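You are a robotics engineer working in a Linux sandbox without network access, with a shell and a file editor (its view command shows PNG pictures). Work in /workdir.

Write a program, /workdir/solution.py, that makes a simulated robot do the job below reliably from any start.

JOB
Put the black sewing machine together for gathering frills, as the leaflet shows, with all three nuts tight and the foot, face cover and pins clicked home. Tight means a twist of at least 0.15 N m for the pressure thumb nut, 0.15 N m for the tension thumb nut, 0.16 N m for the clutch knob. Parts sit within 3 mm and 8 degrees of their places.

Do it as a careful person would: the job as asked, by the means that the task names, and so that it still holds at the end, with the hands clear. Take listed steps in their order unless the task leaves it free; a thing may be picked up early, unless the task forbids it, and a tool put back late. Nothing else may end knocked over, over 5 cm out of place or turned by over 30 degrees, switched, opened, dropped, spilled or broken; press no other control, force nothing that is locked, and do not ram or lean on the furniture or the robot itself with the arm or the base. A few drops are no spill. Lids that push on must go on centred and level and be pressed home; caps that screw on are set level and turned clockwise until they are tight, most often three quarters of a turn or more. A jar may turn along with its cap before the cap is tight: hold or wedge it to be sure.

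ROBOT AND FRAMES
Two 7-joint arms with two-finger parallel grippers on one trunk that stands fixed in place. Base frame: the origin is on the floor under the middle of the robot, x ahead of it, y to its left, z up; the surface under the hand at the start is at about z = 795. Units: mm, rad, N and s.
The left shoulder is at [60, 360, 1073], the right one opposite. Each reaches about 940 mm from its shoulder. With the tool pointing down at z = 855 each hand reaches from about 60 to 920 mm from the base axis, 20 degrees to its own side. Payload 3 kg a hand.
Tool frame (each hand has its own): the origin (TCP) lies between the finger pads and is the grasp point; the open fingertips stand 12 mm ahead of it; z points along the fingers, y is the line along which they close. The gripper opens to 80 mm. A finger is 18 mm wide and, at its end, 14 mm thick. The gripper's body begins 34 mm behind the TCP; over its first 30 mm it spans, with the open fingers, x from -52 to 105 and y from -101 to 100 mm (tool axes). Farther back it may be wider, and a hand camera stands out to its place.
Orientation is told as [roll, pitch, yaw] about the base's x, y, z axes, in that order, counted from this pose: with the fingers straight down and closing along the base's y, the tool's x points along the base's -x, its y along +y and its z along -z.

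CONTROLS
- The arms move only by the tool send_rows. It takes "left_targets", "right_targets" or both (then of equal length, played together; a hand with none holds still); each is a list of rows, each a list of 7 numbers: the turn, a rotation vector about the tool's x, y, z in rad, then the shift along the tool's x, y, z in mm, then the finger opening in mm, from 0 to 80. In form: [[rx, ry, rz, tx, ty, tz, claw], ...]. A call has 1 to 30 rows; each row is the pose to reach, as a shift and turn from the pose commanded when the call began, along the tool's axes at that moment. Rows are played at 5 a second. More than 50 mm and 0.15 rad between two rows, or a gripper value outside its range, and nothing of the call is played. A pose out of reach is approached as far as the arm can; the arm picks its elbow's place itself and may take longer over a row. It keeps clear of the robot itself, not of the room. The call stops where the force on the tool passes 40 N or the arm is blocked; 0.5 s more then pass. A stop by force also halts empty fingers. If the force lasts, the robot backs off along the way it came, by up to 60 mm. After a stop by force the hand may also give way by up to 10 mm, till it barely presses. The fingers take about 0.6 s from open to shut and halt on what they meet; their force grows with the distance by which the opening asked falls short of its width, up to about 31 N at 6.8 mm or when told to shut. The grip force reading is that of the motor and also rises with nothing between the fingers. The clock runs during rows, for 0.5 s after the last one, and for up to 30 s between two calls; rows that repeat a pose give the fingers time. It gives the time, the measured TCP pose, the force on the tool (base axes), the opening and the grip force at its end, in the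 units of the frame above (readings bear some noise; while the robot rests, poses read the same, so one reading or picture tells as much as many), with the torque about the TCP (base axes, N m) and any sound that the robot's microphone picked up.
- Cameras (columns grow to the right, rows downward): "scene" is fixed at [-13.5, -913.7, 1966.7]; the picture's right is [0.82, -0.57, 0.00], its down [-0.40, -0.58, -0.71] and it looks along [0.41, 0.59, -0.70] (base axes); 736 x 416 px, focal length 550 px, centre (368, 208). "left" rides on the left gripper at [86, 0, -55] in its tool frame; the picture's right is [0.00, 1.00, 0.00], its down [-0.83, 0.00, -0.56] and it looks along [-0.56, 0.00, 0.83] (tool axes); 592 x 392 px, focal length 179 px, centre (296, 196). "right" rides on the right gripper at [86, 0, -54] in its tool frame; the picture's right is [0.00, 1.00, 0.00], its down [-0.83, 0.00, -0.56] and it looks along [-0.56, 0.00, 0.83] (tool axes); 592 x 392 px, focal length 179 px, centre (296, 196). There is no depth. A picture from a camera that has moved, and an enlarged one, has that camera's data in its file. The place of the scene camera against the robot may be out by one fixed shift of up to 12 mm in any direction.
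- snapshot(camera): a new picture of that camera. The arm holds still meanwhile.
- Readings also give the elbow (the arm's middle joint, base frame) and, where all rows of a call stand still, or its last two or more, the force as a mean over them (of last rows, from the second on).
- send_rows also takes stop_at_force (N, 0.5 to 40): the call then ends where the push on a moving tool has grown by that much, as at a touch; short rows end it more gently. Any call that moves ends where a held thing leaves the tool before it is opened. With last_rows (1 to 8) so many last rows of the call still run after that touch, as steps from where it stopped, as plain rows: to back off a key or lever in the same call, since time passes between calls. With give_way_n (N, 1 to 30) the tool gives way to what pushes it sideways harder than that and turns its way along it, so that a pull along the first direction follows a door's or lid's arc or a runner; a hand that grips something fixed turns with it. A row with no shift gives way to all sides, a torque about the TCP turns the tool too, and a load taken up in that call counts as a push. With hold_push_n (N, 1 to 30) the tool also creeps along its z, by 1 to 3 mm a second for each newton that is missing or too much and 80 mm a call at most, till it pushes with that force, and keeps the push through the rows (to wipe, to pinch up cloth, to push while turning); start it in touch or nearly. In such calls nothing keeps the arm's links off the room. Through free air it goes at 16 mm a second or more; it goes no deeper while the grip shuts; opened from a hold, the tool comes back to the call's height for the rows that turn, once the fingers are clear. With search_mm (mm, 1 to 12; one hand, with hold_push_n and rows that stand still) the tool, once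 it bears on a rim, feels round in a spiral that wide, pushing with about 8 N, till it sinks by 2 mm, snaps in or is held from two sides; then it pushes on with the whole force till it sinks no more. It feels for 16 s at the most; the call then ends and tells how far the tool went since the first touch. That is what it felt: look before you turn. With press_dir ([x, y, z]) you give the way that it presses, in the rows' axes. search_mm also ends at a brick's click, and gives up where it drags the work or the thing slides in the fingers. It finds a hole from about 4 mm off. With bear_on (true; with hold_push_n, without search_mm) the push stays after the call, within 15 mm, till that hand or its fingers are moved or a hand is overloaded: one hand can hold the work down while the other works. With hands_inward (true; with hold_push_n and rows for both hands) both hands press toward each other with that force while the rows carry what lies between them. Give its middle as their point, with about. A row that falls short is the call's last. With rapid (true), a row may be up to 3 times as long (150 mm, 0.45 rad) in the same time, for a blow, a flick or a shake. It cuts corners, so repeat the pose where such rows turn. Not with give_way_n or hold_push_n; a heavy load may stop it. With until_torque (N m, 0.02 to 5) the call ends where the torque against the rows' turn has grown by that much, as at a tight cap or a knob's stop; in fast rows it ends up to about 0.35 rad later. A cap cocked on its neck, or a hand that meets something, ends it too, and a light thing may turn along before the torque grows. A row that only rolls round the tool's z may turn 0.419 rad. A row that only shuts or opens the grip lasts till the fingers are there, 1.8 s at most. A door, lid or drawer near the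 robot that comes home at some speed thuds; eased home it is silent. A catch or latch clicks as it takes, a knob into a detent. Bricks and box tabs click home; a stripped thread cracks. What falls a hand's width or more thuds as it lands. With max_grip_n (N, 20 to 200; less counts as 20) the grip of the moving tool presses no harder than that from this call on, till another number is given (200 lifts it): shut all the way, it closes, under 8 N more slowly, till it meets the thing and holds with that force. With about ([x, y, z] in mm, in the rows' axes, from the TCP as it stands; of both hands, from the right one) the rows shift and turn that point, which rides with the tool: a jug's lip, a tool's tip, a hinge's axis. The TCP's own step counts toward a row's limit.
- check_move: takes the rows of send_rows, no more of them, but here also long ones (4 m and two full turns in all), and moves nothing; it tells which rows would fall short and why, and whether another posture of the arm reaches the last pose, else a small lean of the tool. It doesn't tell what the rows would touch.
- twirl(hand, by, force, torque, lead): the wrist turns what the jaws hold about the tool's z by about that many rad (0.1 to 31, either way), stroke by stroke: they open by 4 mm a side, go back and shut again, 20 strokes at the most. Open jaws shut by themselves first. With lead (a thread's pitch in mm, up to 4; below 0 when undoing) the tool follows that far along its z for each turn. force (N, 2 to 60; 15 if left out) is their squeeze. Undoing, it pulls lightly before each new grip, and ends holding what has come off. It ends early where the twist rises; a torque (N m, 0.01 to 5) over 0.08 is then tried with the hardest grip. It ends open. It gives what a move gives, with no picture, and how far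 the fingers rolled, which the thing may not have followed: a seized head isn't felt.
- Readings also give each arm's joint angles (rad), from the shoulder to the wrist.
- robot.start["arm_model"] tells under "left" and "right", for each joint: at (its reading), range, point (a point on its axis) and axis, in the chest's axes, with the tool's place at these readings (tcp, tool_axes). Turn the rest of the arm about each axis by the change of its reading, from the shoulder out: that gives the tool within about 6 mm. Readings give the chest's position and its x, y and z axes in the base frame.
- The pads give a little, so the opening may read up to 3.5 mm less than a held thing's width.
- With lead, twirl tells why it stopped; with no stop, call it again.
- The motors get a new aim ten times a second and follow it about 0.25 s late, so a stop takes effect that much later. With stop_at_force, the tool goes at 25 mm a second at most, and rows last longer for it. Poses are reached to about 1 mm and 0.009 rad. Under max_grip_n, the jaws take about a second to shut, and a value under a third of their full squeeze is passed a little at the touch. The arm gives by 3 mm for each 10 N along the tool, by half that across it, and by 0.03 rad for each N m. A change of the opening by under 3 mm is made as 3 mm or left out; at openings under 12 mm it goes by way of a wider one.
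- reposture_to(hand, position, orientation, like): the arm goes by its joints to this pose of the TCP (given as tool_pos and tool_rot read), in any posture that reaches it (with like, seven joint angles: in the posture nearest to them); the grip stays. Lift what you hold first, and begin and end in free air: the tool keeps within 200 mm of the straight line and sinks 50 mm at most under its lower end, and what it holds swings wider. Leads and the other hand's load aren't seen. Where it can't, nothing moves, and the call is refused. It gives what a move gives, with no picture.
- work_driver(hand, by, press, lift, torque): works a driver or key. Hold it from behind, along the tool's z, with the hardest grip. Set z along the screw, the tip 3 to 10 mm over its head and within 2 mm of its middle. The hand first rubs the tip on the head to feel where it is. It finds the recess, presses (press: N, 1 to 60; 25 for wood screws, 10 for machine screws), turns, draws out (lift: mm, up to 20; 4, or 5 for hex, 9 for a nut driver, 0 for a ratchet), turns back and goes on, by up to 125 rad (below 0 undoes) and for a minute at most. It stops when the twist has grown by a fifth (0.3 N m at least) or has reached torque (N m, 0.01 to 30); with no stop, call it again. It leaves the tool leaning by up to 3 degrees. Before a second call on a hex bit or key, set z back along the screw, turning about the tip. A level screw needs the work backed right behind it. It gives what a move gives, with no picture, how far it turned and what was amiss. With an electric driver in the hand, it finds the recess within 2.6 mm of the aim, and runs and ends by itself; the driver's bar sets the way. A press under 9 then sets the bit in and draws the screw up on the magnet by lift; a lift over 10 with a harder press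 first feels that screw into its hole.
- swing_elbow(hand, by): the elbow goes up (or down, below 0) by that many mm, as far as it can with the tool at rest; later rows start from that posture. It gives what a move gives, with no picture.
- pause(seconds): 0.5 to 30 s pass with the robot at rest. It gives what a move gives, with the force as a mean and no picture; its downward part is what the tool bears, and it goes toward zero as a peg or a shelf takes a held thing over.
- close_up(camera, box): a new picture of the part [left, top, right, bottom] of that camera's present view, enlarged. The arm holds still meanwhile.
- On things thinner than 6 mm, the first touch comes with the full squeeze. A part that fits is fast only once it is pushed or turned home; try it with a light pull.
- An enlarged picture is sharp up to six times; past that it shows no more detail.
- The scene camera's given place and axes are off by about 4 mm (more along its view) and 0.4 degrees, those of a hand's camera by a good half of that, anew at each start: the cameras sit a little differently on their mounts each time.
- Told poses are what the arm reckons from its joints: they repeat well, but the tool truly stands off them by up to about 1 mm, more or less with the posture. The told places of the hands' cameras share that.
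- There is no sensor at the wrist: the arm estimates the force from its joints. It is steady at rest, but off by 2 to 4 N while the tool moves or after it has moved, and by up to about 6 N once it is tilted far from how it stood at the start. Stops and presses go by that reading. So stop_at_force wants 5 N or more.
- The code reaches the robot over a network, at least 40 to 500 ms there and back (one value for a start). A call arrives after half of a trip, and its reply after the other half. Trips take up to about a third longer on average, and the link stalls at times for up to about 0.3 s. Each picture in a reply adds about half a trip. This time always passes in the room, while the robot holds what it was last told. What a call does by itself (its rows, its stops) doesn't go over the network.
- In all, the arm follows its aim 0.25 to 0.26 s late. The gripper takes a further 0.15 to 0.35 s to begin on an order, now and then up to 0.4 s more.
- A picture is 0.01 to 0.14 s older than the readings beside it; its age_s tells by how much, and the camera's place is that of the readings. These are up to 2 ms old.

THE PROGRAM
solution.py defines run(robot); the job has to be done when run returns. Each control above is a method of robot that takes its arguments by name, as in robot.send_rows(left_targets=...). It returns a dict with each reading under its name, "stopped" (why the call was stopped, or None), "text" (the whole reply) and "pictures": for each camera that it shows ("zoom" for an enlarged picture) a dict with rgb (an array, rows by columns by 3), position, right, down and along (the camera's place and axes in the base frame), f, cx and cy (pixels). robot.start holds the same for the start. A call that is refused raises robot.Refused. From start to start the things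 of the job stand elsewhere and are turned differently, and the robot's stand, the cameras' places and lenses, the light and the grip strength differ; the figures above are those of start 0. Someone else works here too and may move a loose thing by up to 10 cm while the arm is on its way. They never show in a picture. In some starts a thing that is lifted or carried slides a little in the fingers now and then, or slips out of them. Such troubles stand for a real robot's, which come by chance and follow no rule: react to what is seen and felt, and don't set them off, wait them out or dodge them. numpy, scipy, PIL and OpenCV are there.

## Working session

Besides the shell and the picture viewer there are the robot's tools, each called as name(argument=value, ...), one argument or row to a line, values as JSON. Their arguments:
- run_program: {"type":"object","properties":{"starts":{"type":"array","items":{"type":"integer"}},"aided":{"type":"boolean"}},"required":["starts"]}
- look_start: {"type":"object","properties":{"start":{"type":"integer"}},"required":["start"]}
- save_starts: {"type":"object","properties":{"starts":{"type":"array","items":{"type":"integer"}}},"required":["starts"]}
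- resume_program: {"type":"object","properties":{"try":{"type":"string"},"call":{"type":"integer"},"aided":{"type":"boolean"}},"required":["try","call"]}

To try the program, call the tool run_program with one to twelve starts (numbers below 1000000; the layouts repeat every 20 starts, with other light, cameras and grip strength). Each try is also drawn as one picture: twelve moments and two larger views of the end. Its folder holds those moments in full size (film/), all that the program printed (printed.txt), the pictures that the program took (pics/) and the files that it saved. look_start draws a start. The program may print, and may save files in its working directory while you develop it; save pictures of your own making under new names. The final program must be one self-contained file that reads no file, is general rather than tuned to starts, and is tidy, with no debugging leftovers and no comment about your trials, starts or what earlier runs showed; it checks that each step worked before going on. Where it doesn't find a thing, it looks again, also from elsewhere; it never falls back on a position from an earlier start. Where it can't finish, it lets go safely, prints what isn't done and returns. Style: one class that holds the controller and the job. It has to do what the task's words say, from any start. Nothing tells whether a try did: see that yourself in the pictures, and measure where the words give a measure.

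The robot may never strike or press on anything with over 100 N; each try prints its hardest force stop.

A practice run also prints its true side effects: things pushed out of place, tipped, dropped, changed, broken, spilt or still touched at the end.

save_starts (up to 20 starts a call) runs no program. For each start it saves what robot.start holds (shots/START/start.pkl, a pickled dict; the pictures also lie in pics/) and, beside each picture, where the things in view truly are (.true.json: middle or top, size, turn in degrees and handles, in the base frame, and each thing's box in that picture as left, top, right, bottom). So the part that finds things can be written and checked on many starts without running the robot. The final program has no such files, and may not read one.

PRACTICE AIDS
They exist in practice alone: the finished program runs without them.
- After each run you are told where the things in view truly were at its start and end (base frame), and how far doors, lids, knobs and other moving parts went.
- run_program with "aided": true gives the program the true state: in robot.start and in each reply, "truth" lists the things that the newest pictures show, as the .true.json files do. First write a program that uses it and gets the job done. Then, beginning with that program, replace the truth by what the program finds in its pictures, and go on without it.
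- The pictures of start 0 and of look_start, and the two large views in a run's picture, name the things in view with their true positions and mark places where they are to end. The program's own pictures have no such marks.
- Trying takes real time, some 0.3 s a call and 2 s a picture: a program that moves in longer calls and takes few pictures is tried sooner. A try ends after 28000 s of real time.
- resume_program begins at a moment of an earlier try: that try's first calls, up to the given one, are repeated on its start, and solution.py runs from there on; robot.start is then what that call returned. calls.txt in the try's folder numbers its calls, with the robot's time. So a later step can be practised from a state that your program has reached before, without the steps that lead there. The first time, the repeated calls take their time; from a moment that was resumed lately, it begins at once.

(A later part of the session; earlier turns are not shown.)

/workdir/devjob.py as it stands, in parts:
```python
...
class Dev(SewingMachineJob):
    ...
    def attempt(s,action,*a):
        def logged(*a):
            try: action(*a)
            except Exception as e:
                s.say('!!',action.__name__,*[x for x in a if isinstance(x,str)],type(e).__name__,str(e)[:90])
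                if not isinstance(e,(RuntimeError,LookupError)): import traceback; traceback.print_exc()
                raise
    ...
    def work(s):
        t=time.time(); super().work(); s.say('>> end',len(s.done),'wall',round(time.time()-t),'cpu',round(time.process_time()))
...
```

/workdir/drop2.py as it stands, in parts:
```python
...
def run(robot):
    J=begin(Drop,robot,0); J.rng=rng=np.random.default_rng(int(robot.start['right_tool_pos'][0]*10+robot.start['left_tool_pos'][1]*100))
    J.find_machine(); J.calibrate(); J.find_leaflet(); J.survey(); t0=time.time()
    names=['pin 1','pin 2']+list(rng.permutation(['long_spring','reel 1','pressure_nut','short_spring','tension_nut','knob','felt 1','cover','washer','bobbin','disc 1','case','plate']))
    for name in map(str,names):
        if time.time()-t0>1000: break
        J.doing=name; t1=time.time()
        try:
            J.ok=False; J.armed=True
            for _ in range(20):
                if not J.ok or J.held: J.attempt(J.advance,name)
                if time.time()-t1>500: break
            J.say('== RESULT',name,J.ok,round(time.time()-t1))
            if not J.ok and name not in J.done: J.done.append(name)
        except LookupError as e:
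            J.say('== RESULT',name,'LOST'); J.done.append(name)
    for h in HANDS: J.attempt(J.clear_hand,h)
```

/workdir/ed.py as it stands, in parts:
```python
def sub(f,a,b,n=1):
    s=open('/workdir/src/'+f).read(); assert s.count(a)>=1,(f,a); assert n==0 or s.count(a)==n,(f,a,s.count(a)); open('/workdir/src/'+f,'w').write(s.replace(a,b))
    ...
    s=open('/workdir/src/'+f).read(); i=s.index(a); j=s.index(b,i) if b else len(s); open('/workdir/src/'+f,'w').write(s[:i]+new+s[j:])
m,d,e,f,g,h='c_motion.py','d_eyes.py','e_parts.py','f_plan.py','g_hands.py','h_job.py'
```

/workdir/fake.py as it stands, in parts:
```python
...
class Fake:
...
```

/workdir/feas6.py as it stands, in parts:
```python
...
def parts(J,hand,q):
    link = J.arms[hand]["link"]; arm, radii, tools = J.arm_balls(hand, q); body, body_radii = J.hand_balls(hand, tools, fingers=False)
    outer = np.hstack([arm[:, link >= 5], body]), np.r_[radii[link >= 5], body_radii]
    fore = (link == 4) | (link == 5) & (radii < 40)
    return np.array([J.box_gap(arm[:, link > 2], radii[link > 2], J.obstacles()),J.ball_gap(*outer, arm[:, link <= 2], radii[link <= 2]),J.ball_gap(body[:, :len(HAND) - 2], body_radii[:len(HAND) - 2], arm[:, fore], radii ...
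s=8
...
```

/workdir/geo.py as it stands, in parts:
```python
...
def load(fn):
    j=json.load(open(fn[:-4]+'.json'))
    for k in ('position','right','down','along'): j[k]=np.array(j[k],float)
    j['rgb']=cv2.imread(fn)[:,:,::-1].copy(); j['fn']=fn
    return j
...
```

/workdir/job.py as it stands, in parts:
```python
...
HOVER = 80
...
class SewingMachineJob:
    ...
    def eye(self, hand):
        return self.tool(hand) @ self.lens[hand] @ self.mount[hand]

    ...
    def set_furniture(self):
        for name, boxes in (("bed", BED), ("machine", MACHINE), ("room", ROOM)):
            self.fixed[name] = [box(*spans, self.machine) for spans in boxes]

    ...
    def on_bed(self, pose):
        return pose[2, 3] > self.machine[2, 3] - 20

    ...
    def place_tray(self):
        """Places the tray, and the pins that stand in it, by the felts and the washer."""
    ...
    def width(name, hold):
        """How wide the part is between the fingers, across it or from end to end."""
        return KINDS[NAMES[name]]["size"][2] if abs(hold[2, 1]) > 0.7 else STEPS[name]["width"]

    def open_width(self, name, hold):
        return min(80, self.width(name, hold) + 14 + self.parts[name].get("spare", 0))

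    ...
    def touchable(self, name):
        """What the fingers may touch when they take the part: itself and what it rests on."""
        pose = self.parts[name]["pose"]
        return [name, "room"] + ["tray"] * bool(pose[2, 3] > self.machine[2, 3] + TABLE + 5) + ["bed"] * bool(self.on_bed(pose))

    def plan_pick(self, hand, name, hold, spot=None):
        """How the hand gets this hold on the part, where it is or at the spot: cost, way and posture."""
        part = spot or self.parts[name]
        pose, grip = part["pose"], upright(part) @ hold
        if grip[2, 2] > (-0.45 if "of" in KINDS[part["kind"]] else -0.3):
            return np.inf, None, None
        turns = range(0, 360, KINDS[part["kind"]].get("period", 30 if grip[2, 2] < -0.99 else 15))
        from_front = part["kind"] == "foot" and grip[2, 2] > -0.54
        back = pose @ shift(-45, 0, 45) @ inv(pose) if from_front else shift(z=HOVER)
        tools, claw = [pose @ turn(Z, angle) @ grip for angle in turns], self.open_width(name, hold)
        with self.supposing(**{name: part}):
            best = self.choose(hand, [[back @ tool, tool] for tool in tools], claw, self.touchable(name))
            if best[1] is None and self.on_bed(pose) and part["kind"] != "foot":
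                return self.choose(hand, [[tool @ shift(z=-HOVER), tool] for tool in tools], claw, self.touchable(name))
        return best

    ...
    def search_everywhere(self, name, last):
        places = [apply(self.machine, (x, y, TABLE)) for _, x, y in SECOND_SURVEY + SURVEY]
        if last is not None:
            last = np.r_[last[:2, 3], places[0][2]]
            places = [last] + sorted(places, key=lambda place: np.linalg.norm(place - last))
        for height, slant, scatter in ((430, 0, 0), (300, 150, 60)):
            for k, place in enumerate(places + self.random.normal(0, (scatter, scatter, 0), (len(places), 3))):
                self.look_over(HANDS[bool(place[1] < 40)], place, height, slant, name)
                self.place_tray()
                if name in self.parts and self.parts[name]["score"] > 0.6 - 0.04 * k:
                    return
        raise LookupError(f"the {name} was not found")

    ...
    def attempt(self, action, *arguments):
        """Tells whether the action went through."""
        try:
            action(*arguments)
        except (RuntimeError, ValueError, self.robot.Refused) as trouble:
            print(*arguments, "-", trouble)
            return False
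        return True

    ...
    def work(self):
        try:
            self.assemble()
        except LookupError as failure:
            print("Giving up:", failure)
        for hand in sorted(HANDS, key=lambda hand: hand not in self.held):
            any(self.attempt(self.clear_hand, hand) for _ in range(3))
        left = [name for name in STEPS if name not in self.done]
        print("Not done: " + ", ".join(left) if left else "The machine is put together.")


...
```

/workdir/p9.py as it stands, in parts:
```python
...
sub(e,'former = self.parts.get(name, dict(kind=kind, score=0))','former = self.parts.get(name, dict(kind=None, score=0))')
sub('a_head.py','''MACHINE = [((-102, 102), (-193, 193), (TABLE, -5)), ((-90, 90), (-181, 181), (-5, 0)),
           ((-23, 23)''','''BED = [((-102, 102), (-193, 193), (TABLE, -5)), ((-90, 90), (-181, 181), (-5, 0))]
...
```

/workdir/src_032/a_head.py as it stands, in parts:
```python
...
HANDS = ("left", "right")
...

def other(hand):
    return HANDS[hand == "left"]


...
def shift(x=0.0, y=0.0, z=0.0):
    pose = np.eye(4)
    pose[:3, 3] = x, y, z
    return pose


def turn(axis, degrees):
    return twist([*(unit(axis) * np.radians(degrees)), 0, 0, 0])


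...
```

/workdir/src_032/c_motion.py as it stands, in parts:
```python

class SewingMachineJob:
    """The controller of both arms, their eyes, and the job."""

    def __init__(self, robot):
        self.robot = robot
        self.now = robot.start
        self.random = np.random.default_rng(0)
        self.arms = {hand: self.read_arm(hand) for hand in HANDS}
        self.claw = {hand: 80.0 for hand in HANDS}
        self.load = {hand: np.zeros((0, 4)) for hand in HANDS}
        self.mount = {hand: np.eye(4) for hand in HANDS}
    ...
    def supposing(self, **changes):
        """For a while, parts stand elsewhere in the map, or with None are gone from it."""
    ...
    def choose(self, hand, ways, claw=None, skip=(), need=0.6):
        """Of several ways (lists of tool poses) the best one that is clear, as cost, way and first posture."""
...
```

```bash
cd /workdir; cat > p12.py <<'EOF'
from ed import *
sub(f,'''        tools, claw = [pose @ turn(Z, angle) @ grip for angle in turns], self.open_width(name, hold)
        with self.supposing(**{name: part}):
            best = self.choose(hand, [[back @ tool, tool] for tool in tools], claw, self.touchable(name))
            if best[1] is None and self.on_bed(pose) and part["kind"] != "foot":
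                return self.choose(hand, [[tool @ shift(z=-HOVER), tool] for tool in tools], claw, self.touchable(name))
''','''        tools = [pose @ turn(Z, angle) @ grip for angle in turns]
        with self.supposing(**{name: part}):
            claw, skip = self.open_width(name, hold), self.touchable(name)
            best = self.choose(hand, [[back @ tool, tool] for tool in tools], claw, skip)
            if best[1] is None and self.on_bed(pose) and part["kind"] != "foot":
                return self.choose(hand, [[tool @ shift(z=-HOVER), tool] for tool in tools], claw, skip)
''')
sub(h,'raise LookupError(','raise Hopeless(',3)
sub(h,'except LookupError as failure','except Hopeless as failure')
sub(h,'except (RuntimeError, ValueError, self.robot.Refused) as trouble:','except (RuntimeError, ValueError, LookupError, self.robot.Refused) as trouble:')
sub('c_motion.py','''class SewingMachineJob:
    """The controller of both arms, their eyes, and the job."""
''','''class SewingMachineJob:
    """The controller of both arms, their eyes, and the job."""
''')
sub('a_head.py','''def other(hand):''','''class Hopeless(Exception):
    """The job cannot be finished."""


def other(hand):''')
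EOF
python3 p12.py; sed -i 's/except LookupError as e/except Hopeless as e/' drop2.py; sed -i 's/(RuntimeError,LookupError)/(RuntimeError,Hopeless)/' devjob.py; sh build.sh
cat > smoke.py <<'EOF'
"""Whole job offline, with perception and contact stubbed."""
from fake import *
import sys,time
class S(SewingMachineJob):
    def find_machine(s): s.__dict__.update(pickle.load(open(f'runs/{s.run}/map.pkl','rb'))); s.set_furniture(); s.bias={h:np.zeros(7) for h in HANDS}; s.place_tray()
    def calibrate(s): pass
    find_leaflet=survey=calibrate
    def sight(s,hand,name,reach): return dict(s.parts[name],eye=s.eye(hand)[:3,3]),None
    def shade(s,*a): return 0
    def seen_seated(s,*a): return True
    def click(s,*a): pass
    screw=click
    def pick(s,hand,name,hold): s.w=s.width(name,hold); print('pick',name,hand,flush=True); super().pick(hand,name,hold)
    def grip(s,hand,claw):
        r=super().grip(hand,claw); return s.w if claw==0 else r
    def attempt(s,action,*a):
        try: action(*a)
        except RuntimeError as e: print('!!',a,e); return False
        return True
run=sys.argv[1]; F=Fake(int(run.split('start')[1])); J=F.J=S(F); J.run=run; F.now['text']=''; F.start['text']=''; t=time.time(); J.work(); print(time.time()-t)
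EOF
(timeout 500 python3 smoke.py 032_start263 | tr '\n' ';' > s1.txt &  timeout 500 python3 smoke.py 032_start269 | tr '\n' ';' > s2.txt; wait); cat s1.txt; echo; cat s2.txt
```

```text
pick reel 2 right;pick case left;pick bobbin left;pick plate left;pick foot left;pick foot left;pick cover left;pick disc 1 left;pick disc 2 left;pick short_spring right;pick tension_nut right;pick long_spring left;pick pressure_nut left;pick wheel right;pick washer left;pick washer right;pick knob right;pick knob right;pick pin 1 left;pick pin 2 left;pick pin 2 right;pick felt 1 left;pick felt 2 left;pick felt 2 right;pick reel 1 right;pick reel 2 right;The machine is put together.;104.3588137626648;
pick case left;pick bobbin left;pick plate left;pick foot right;pick foot left;pick cover left;pick disc 1 left;pick disc 2 left;pick short_spring right;pick short_spring left;pick tension_nut right;pick long_spring left;pick pressure_nut left;pick wheel right;pick washer right;pick knob right;pick pin 1 left;pick pin 2 left;pick felt 1 left;pick felt 2 left;pick reel 1 left;pick reel 2 right;The machine is put together.;72.51089930534363;
```

```bash
cd /workdir; ls; cat build.sh mkdev.sh; wc -l src/*.py; ls runs | tail -20
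```

```text
D017.pkl
M.pkl
P0.pkl
Q0.pkl
__pycache__
ba.py
build.sh
collect.py
dev.py
devjob.py
dr.sh
drop.py
drop2.py
ds.py
ed.py
fake.py
feas.py
feas2.py
feas3.py
feas4.py
feas5.py
feas6.py
geo.py
harness.py
iss.sh
job.py
last.sh
lay.py
lg.py
lg2.py
lg3.py
mech.py
mkdev.sh
mosaic.py
o1.txt
o2.txt
ov.py
p1.py
p10.py
p11.py
p12.py
p2.py
p3.py
p4.py
p5.py
p6.py
p7.py
p8.py
p9.py
pics
pics.py
resume.txt
runs
s1.txt
s2.txt
sheet.py
shots
smoke.py
solution.py
solution_dev.py
src
src_020
src_021
src_023
src_025
src_026
src_028
src_030
src_031
src_031a
src_032
start0
stub.py
t_awk.py
t_awk2.py
t_awk3.py
t_b3.py
t_b4.py
t_b5.py
t_b6.py
t_b7.py
t_c1.py
t_c2.py
t_c3.py
t_c4.py
t_c5.py
t_c6.py
t_cal.py
t_cal2.py
t_ch.py
t_d1.py
t_d2.py
t_det.py
t_ex.py
t_foot.py
t_h.py
t_hold.py
t_kin.py
t_lea.py
t_ly.py
t_ly2.py
t_ly3.py
t_odd.py
t_p2.py
t_p3.py
t_p4.py
t_p5.py
t_p6.py
t_p7.py
t_p8.py
t_par.py
t_plan.py
t_plate.py
t_r.py
t_ref.py
t_refu.py
t_route.py
t_rz.py
t_s.py
t_seat.py
t_seat2.py
t_self.py
t_slip.py
t_slip2.py
tr.sh
truth.py
tw.py
v
v1.py
v2.py
v3.py
v4.py
v5.py
v6.py
v7.py
v8.py
v9.py
vv.py
cat src/[a-z]_*.py > job.py
sh build.sh
{ cat job.py; cat harness.py; sed -e '/^from job import/d' -e '/^from harness import/d' devjob.py; printf 'def run(robot):\n    begin(Dev,robot,0).work()\n'; } > solution.py
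   168 src/a_head.py
    39 src/b_const.py
    78 src/b_kinds.py
    42 src/b_steps.py
   453 src/c_motion.py
   183 src/d_eyes.py
   258 src/e_parts.py
   273 src/f_plan.py
   352 src/g_hands.py
   114 src/h_job.py
  1960 total
030_start243
030_start247
030_start252
030_start256
031_start230
031_start231
031_start241
031_start247
031_start252
031_start256
032_start260
032_start261
032_start262
032_start263
032_start264
032_start265
032_start266
032_start267
032_start268
032_start269
```

```bash
cd /workdir; sh mkdev.sh; cp -r src src_033; cat src/a_head.py src/b_*.py
```

```text
"""Sets up the black sewing machine for gathering frills, in the order of the leaflet.

Units are mm, rad and N. A pose is a 4 x 4 matrix. The machine's frame has its origin in the
middle of the bed's top, x to the back, y toward the needle end and z up.
"""
from contextlib import contextmanager
from itertools import product

import cv2
import numpy as np
from scipy import ndimage
from scipy.optimize import least_squares, linear_sum_assignment
from scipy.spatial.transform import Rotation

X, Y, Z = np.eye(3)
HANDS = ("left", "right")
DOWN = np.diag([-1.0, 1.0, -1.0, 1.0])


class Hopeless(Exception):
    """The job cannot be finished."""


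def other(hand):
    return HANDS[hand == "left"]


def cheapest(option):
    return option[0]


def ranked(options):
    """The options that are possible, the cheapest first."""
    return sorted((option for option in options if np.isfinite(option[0])), key=cheapest)


def unit(v):
    v = np.asarray(v, float)
    return v / np.linalg.norm(v, axis=-1, keepdims=True)


def shift(x=0.0, y=0.0, z=0.0):
    pose = np.eye(4)
    pose[:3, 3] = x, y, z
    return pose


def turn(axis, degrees):
    return twist([*(unit(axis) * np.radians(degrees)), 0, 0, 0])


def twist(six):
    """The pose with this rotation vector and shift."""
    pose = shift(*six[3:6])
    pose[:3, :3] = Rotation.from_rotvec(np.array(six[:3], float)).as_matrix()
    return pose


def untwist(pose):
    return np.r_[Rotation.from_matrix(pose[:3, :3]).as_rotvec(), pose[:3, 3]]


def roll_pitch_yaw(pose):
    yaw = np.arctan2(pose[1, 0], pose[0, 0])
    rest = turn(Z, -np.degrees(yaw)) @ pose
    return [float(np.arctan2(-rest[1, 2], rest[1, 1])), float(np.arctan2(-rest[2, 0], rest[0, 0])), float(yaw)]


def inv(pose):
    return np.linalg.inv(pose)


def apply(pose, points):
    return np.asarray(points, float) @ pose[:3, :3].T + pose[:3, 3]


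def spread(poses, points):
    """The points (point, 3) as each of the poses carries them (pose, point, 3)."""
    poses = np.reshape(poses, (-1, 4, 4))
    return points @ poses[:, :3, :3].mT + poses[:, None, :3, 3]


def box(x, y, z, frame=np.eye(4)):
    """An obstacle with these spans in the given frame, as its pose and half sizes."""
    spans = np.array([x, y, z], float)
    return frame @ shift(*spans.mean(1)), np.ptp(spans, axis=1) / 2


def camera_pose(picture):
    pose = shift(*picture["position"])
    pose[:3, :3] = Rotation.from_matrix(np.c_[picture["right"], picture["down"], picture["along"]]).as_matrix()
    return pose


def project(view, points):
    local = apply(inv(view["pose"]), points)
    return view["centre"] + view["f"] * local[..., :2] / np.maximum(local[..., 2:], 1)


def sample(view, points, image=None):
    """What the view shows at these points (rows, columns, 3); not a number outside its picture."""
    pixels = project(view, points).astype(np.float32)
    return cv2.remap(view["rgb"] if image is None else image, pixels, None, cv2.INTER_LINEAR,
                     borderValue=(np.nan,) * 3)


def rays(view):
    """For each pixel of the view, a point on its line of sight, about as far off as the table."""
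    pixels = np.dstack(np.meshgrid(*map(np.arange, view["rgb"].shape[1::-1])))
    return apply(view["pose"], 400 * np.dstack([(pixels - view["centre"]) / view["f"], np.ones(pixels.shape[:2])]))


def plane(frame, half, step):
    """A grid of points (x, y, 3) on the frame's xy plane, so far to either side of its origin."""
    x, y = np.meshgrid(*(np.arange(-round(h / step), round(h / step) + 1) * step for h in half), indexing="ij")
    return apply(frame, np.dstack([x, y, 0 * x]))


def vivid(rgb):
    """Colours on a scale that lifts the shadows and counts hue more than brightness."""
    root = np.sqrt(rgb)
    return 2 * root - root.mean(-1, keepdims=True)


def change(view, before):
    """From 0 to 1, how much each pixel has changed since an earlier view from the same place."""
    then = np.nan_to_num(sample(before, rays(view)))
    gain = np.median((view["rgb"] + 1) / (then + 1), axis=(0, 1))
    now, then = (vivid(cv2.GaussianBlur(np.minimum(rgb, 255 * np.minimum(gain, 1)), (0, 0), 0.8))
                 for rgb in (view["rgb"], gain * then))
    beyond = np.maximum(now - cv2.dilate(then, None), cv2.erode(then, None) - now).max(2)
    return np.clip(beyond / 0.7 - 0.45, 0, 1)


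def yellowness(rgb):
    return rgb[..., :2].min(-1) - rgb[..., 2]


def rim(radius, z, count=None):
    """Points on a level circle, each with the direction across it."""
    angle = np.linspace(0, 2 * np.pi, count or int(np.clip(3 * radius, 10, 40)), endpoint=False)
    across = np.c_[np.cos(angle), np.sin(angle), 0 * angle]
    return np.c_[radius * across + z * Z, across]


def outline(corners, z, spacing):
    """Points on a level chain of edges, each with the direction across it."""
    corners, points = np.c_[corners, np.full(len(corners), z)], []
    for a, b in zip(corners, corners[1:]):
        count = max(2, round(np.linalg.norm(b - a) / spacing))
        points += [[*(a + (b - a) * (k + 0.5) / count), *np.cross(unit(b - a), Z)] for k in range(count)]
    return np.array(points)


def oblong(x, y, z, spacing):
    return outline([(-x, -y), (x, -y), (x, y), (-x, y), (-x, -y)], z, spacing)


def grasp(tip, lean=0):
    """The tool's pose in a part's frame, with the fingertips so high and the hand leaning to -x."""
    return shift(0, 0, tip) @ turn(Y, -lean) @ DOWN @ shift(0, 0, -12)


def leaning(yaw, lean, side, tip):
    """Many such poses, which are also turned and lean sideways."""
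    poses = np.array([shift(z=z) for z in tip])
    poses[:, :3, :3] = Rotation.from_euler("ZXY", np.c_[yaw, side, -lean], degrees=True).as_matrix()
    return poses @ grasp(0)


# The hand as balls (x, y, z, radius) in the tool's frame; FINGER's y counts from the pad's face.
HAND = np.array([(0, y, z, 19) for y in np.linspace(-83, 83, 9) for z in (-52, -70, -86)]
                + [(-40, y, z, 14) for y in (-7, 7) for z in (-54, -70)]
                + [(x, y, z, 15) for x, z in ((93.4, -63.9), (86.6, -68.1)) for y in (-14, 0, 14)]
                + [(55, 0, -85, 13), (0, -92, -105, 17),
                   (0, -65, -120, 13), (0, 70, -130, 25), (0, 0, -135, 46), (0, 0, -170, 46)], float)
FINGER = np.array([(x, 7.3, z, 7.3) for x in (-3, 3) for z in (4.7, -2)]
                  + [(0, 14, -14, 9), (0, 18, -27, 10)], float)

# Obstacles in the machine's frame, as spans of x, y and z.
TABLE, TABLE_FRONT, TABLE_LEFT = -60.3, -262, 640
BED = [((-102, 102), (-193, 193), (TABLE, -5)), ((-90, 90), (-181, 181), (-5, 0))]
MACHINE = [((-23, 23), (50, 98), (68, 197)), ((-10, 15), (70, 84), (10, 70)),
           ((-31, -23), (58, 86), (104, 132)), ((-65, -23), (68, 77), (113, 122)),
           ((-13, 13), (61, 87), (190, 204)), ((-5, 5), (69, 79), (190, 238)),
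           ((-33, 33), (-165, 60), (122, 183)), ((-16, 16), (-100, 0), (183, 196)),
           ((-40, 40), (-180, -85), (0, 130)), ((-57, -30), (-140, -115), (60, 140)),
           ((-17, 17), (-186, -160), (130, 164)), ((-8, 8), (-233, -160), (139, 155))]
ROOM = [((TABLE_FRONT, 470), (-2000, 662), (-200, TABLE)), ((462, 700), (-2000, 2000), (-800, 2000)),
        ((-2000, 700), (660, 900), (-800, 2000)), ((335, 440), (410, 585), (TABLE, 170)),
        ((180, 470), (-2000, -780), (TABLE, 130))]
# The robot's own platform, mast and head, in the base frame.
STAND = [((-210, 180), (-470, 470), (600, 740)), ((-195, -120), (-38, 38), (740, 1600)),
         ((-215, -15), (-90, 90), (1430, 1650))]

# The gilt diamonds along the bed's front and back edges.
BED_HEIGHT = 800.0
DIAMONDS = np.array([(x, 161.0 - 16.13 * k, 0.0) for x in (-71.5, 71.5) for k in range(15)])

PARK = np.array([0, -0.9, 0, 2.2, 0, 1.8, 0])
USUAL = np.array([0, 0, 0, 2.1, 0, 1.0, -0.8])
# Where each camera stands for the survey of the table, in the machine's frame; then spare places.
SURVEY = [("right", -140, -160), ("right", -60, -450), ("right", 170, -200), ("left", -140, 90), ("left", -110, 400),
          ("left", 170, 390), ("left", 190, 90)]
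SECOND_SURVEY = [("left", -210, 260), ("left", 30, 520), ("left", 290, 250), ("left", 270, -40), ("right", -210, -40),
                 ("right", -200, -340), ("right", 30, -290), ("right", -170, -560), ("right", 30, -580)]
LEAFLET_SLOPE = turn(Y, 29)

# The kinds of parts, each in a frame under its middle (the foot's is under its shank, toes to -x).
# size: half length, half width, height. edges: what shows from above, the plainest first.
# face: where its colour shows. period: the turn after which it looks the same, 0 if it is round.
KINDS = dict(
    case=dict(tip=2, size=(15.3, 15.3, 11), edges=[rim(14.9, 11), rim(11.4, 11)], face=rim(13.2, 11), colour="black"),
    bobbin=dict(tip=2, size=(10, 10, 11.5), edges=[rim(9.9, 11.3), rim(3.2, 11.3)], face=rim(6.5, 11.3), colour="steel"),
    plate=dict(tip=5.5, size=(33.5, 31.5, 14), edges=[oblong(33, 31, 3.5, 7), oblong(15, 3.4, 14, 7)],
               face=oblong(26, 24, 3.5, 10), colour="steel", period=180),
    foot=dict(tip=16, size=(24, 9, 32), face=np.vstack([oblong(2.5, 4.5, 32, 4), oblong(0.5, 6, 3, 4) - np.r_[12 * X, 0, 0, 0]]),
              edges=[outline([(-6, 8.7), (-23.6, 8.7), (-23.6, 3.2), (-15.8, 3.2), (-15.8, -3.2), (-23.6, -3.2),
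                              (-23.6, -8.7), (-6, -8.7)], 3, 2.5), oblong(5.2, 7.1, 32, 2.5)],
              colour="steel", period=360),
    cover=dict(tip=8, size=(61, 22, 23), face=oblong(53, 16, 5.5, 12), colour="steel", period=180,
               edges=[oblong(60.8, 22, 5.5, 9), *(rim(3.2, 5.5, 6) + np.r_[x * X, 0, 0, 0] for x in (-45, 45))]),
    disc=dict(tip=0.5, size=(13, 13, 4), edges=[rim(13.2, 3), rim(4, 4)], face=rim(8.5, 4), colour="steel", tray=True),
    short_spring=dict(tip=2, size=(8, 8, 12), edges=[rim(8.2, 11), rim(6.1, 11)], face=rim(7.2, 11.5), colour="brass"),
    tension_nut=dict(tip=2, size=(13, 13, 13), edges=[rim(12.7, 13), rim(4.3, 13)], face=rim(8.5, 13), colour="brass"),
    long_spring=dict(tip=5, size=(6.7, 6.7, 19), edges=[rim(6.8, 18.3), rim(5.2, 18.3)], face=rim(6, 18.7), colour="steel"),
    pressure_nut=dict(tip=3, size=(12, 12, 16), edges=[rim(11.8, 16), rim(4.2, 16)], face=rim(8, 16), colour="steel"),
    wheel=dict(tip=18.5, size=(65, 65, 27), edges=[rim(55.6, 23.4), rim(61.6, 23.4), rim(17, 27, 14), rim(8.5, 26.3, 14)],
               face=rim(58.6, 23.4), colour="steel"),
    washer=dict(tip=0.5, size=(15.5, 15.5, 4), edges=[rim(15.3, 4), rim(4.9, 4)], face=rim(10, 4), colour="brass", tray=True),
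    knob=dict(tip=2, size=(22.3, 22.3, 17), edges=[rim(20.5, 14.2)], face=np.vstack([rim(17, 14), rim(2, 17)]), colour="steel"),
    pin=dict(tip=53.6, size=(3, 3, 67.6), edges=[rim(2.6, 67.6)], face=rim(1, 67.6), colour="steel"),
    felt=dict(tip=0.5, size=(14.3, 14.3, 4), edges=[rim(14.3, 4), rim(3.8, 4)], face=rim(9, 4), colour="red", tray=True),
    reel=dict(tip=24, size=(16, 16, 42), edges=[rim(16, 42), rim(3.9, 41)], face=rim(11, 42), colour="steel"))
TRAY_HEIGHT, TRAY_FLOOR = 16.2, 10
LOOSE = [kind for kind in KINDS if kind != "pin"]
NAMES = {kind + number: kind for kind in KINDS
         for number in ((" 1", " 2") if kind in ("disc", "pin", "felt", "reel") else ("",))}


def rolled(kind):
    """A round part on its side, with its axis along x.

    The pin is known by its edges, the others by their patch of colour and the bare ground around it.
    """
    r, _, height = KINDS[kind]["size"]
    x, margin = height / 2, 2.5 + r / 5
    model = dict(of=kind, rolls=True, tip=r - 3, size=(x, r, 2 * r), period=180,
                 upright=shift(-x) @ turn(Y, 90 if kind == "pin" else 72) @ shift(-r))
    if kind == "pin":
        ends = [outline([(end, -1.5), (end, 1.5)], r, 0.6) for end in (-x, x)]
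        return dict(model, edges=[oblong(x, 2.6, r, 3), *ends], face=oblong(x - 3, 1, r, 4), colour="bright")
    return dict(model, face=np.vstack([oblong(x - 1, r - 1.5, r, 3), oblong(x / 2, r / 2, r, 6)]),
                around=oblong(x + margin, r + margin, r, 3))


def fallen_foot(side):
    """The foot on one of its sides, or with 0 on its back, with its shank along x."""
    half, top = (5.2, 15) if side else (7.1, 12)
    shank = outline([(-16, -half), (12, -half), (12, half), (-16, half)], top, 2.5)
    sole = outline([(-20, 7 * side), (-20, -19 * side)], 16.9, 2.5) if side else outline([(-20, -8.7), (-20, 8.7)], 26, 2.5)
    toes = outline([(-17, -7 * side), (-17, -19 * side)], 16.9, 2.5) if side else outline([(-17, -8.7), (-17, 8.7)], 12, 2.5)
    return dict(of="foot", tip=4, size=(20, 24, 17.5) if side else (20, 9, 32), edges=[shank, sole, toes], period=360,
                face=oblong(9, 2, top, 4), colour="steel",
                upright=shift(-20) @ turn(Y, 76) @ shift(-8.5) @ turn(Z, 90 * side))


# Toppled parts. of: their kind. upright: the frame that must be set level for them to drop back on their base.
KINDS.update({"lying " + kind: rolled(kind) for kind in
              ("bobbin", "short_spring", "tension_nut", "long_spring", "pressure_nut", "pin", "reel")})
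KINDS.update({f"lying foot {side}": fallen_foot(side) for side in (-1, 0, 1)})


def placed(kind, pose):
    """An entry of the map."""
    return dict(kind=kind, pose=pose, score=1)


def upright(part):
    return KINDS[part["kind"]].get("upright", np.eye(4))


def guises(name):
    """The kinds that a part can be: standing, then fallen over."""
    return [kind for kind, model in KINDS.items() if model.get("of", kind) == NAMES[name]]

# The leaflet's steps. seat: the part's pose in the machine, which it enters along its own -z.
# rolls: how it may be turned there. grasps, width: how it is held. meets: how far before its seat
# it comes to the hole or stud. ends: how far before its seat it is let go, pressed or screwed.
# play: by how much it may stop short of that. plainness: how well it shows once it is seated.
FRONT, LEFT, RIGHT = turn(Y, -90), turn(X, -90) @ turn(Z, 90), turn(X, 90) @ turn(Z, 90)
ALL_ROUND = range(0, 360, 30)
TENSION_STUD, PRESSURE_STUD, SHAFT = shift(0, 72.3, 117.7) @ FRONT, shift(0, 74, 0), shift(0, 0, 147.2) @ RIGHT
SOCKETS = shift(0, -17, 0), shift(0, -83.5, 0)
STEPS = {
    "case": dict(seat=shift(0, 138, -19.8), rolls=(-135,), grasps=[grasp(7, 20)], width=30, meets=7, play=4.5),
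    "bobbin": dict(seat=shift(0, 138, -18.3), rolls=(-100, -90), grasps=[grasp(8, 15)], width=19, meets=9.5, play=6),
    "plate": dict(seat=shift(0, 138.3, -4.3), rolls=(-90,), grasps=[grasp(7.5, 15)], width=7, meets=4.3, play=1.3,
                  plainness=0.6),
    "foot": dict(seat=shift(1.2, 78.3, 2.8), rolls=(0,), width=13.5, meets=10, ends=5, play=1.5, click=True,
                 grasps=[shift(-12, 0, 22) @ turn(Y, -lean) @ DOWN for lean in (60, 58)]),
    "cover": dict(seat=shift(0, 93, 133) @ LEFT, rolls=(0, 180), width=17.5, meets=8, play=6, click=True,
                  grasps=[turn(Z, angle) @ grasp(8) for angle in range(0, 180, 30)]),
    "disc 1": dict(seat=TENSION_STUD @ shift(z=30.5), grasps=[grasp(-0.5)], width=25.5, meets=34),
    "disc 2": dict(seat=TENSION_STUD @ shift(z=34.5), grasps=[grasp(-0.5)], width=25.5, meets=30),
    "short_spring": dict(seat=TENSION_STUD @ shift(z=38.5), grasps=[grasp(2)], width=15.5, meets=26),
    "tension_nut": dict(seat=TENSION_STUD @ shift(z=50.5), grasps=[grasp(3)], width=25.7, meets=14, ends=6.5,
                        play=4, screw=True),
    "long_spring": dict(seat=PRESSURE_STUD @ shift(z=203), grasps=[grasp(6)], width=13, meets=34),
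    "pressure_nut": dict(seat=PRESSURE_STUD @ shift(z=222), grasps=[grasp(4)], width=23.5, meets=15, ends=7,
                         play=4, screw=True),
    "wheel": dict(seat=SHAFT @ shift(z=185), grasps=[grasp(18.5)], width=33, meets=28),
    "washer": dict(seat=SHAFT @ shift(z=213), grasps=[grasp(0.5)], width=30.5, meets=19),
    "knob": dict(seat=SHAFT @ shift(z=217), grasps=[grasp(3)], width=41.5, meets=15, ends=8.4, play=3.5, screw=True),
    "pin 1": dict(seat=SOCKETS[0] @ shift(z=175.4), grasps=[grasp(53.6)], width=5.2, meets=12, play=9, click=True),
    "pin 2": dict(seat=SOCKETS[1] @ shift(z=175.4), grasps=[grasp(53.6)], width=5.2, meets=12, play=9, click=True),
    "felt 1": dict(seat=SOCKETS[0] @ shift(z=195), grasps=[grasp(-0.5)], width=28, meets=48, ends=13, drop=True),
    "felt 2": dict(seat=SOCKETS[1] @ shift(z=195), grasps=[grasp(-0.5)], width=28, meets=48, ends=13, drop=True),
    "reel 1": dict(seat=SOCKETS[0] @ shift(z=199), grasps=[grasp(24)], width=30.5, meets=44),
    "reel 2": dict(seat=SOCKETS[1] @ shift(z=199), grasps=[grasp(24)], width=30.5, meets=44)}
HOVER = 80
LYING_LEANS = 30, 18, 0, -20, -42, -52
# Where the foot can be stood on the bed to be taken anew from the front.
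BED_SPOTS = [shift(-76, y, 0) @ turn(Z, yaw) for y, yaw in ((172, -10), (160, -25), (165, 10), (140, 0), (120, 0), (40, 0),
                                                           (20, -15), (0, 15), (-20, -15), (-35, 0))]
# Where no part is put down: before the needle and under the hand wheel.
WORKING_ROOM = [((-200, -100), (50, 105), (TABLE, 0)), ((-70, 70), (-240, -190), (TABLE, 0))]
```

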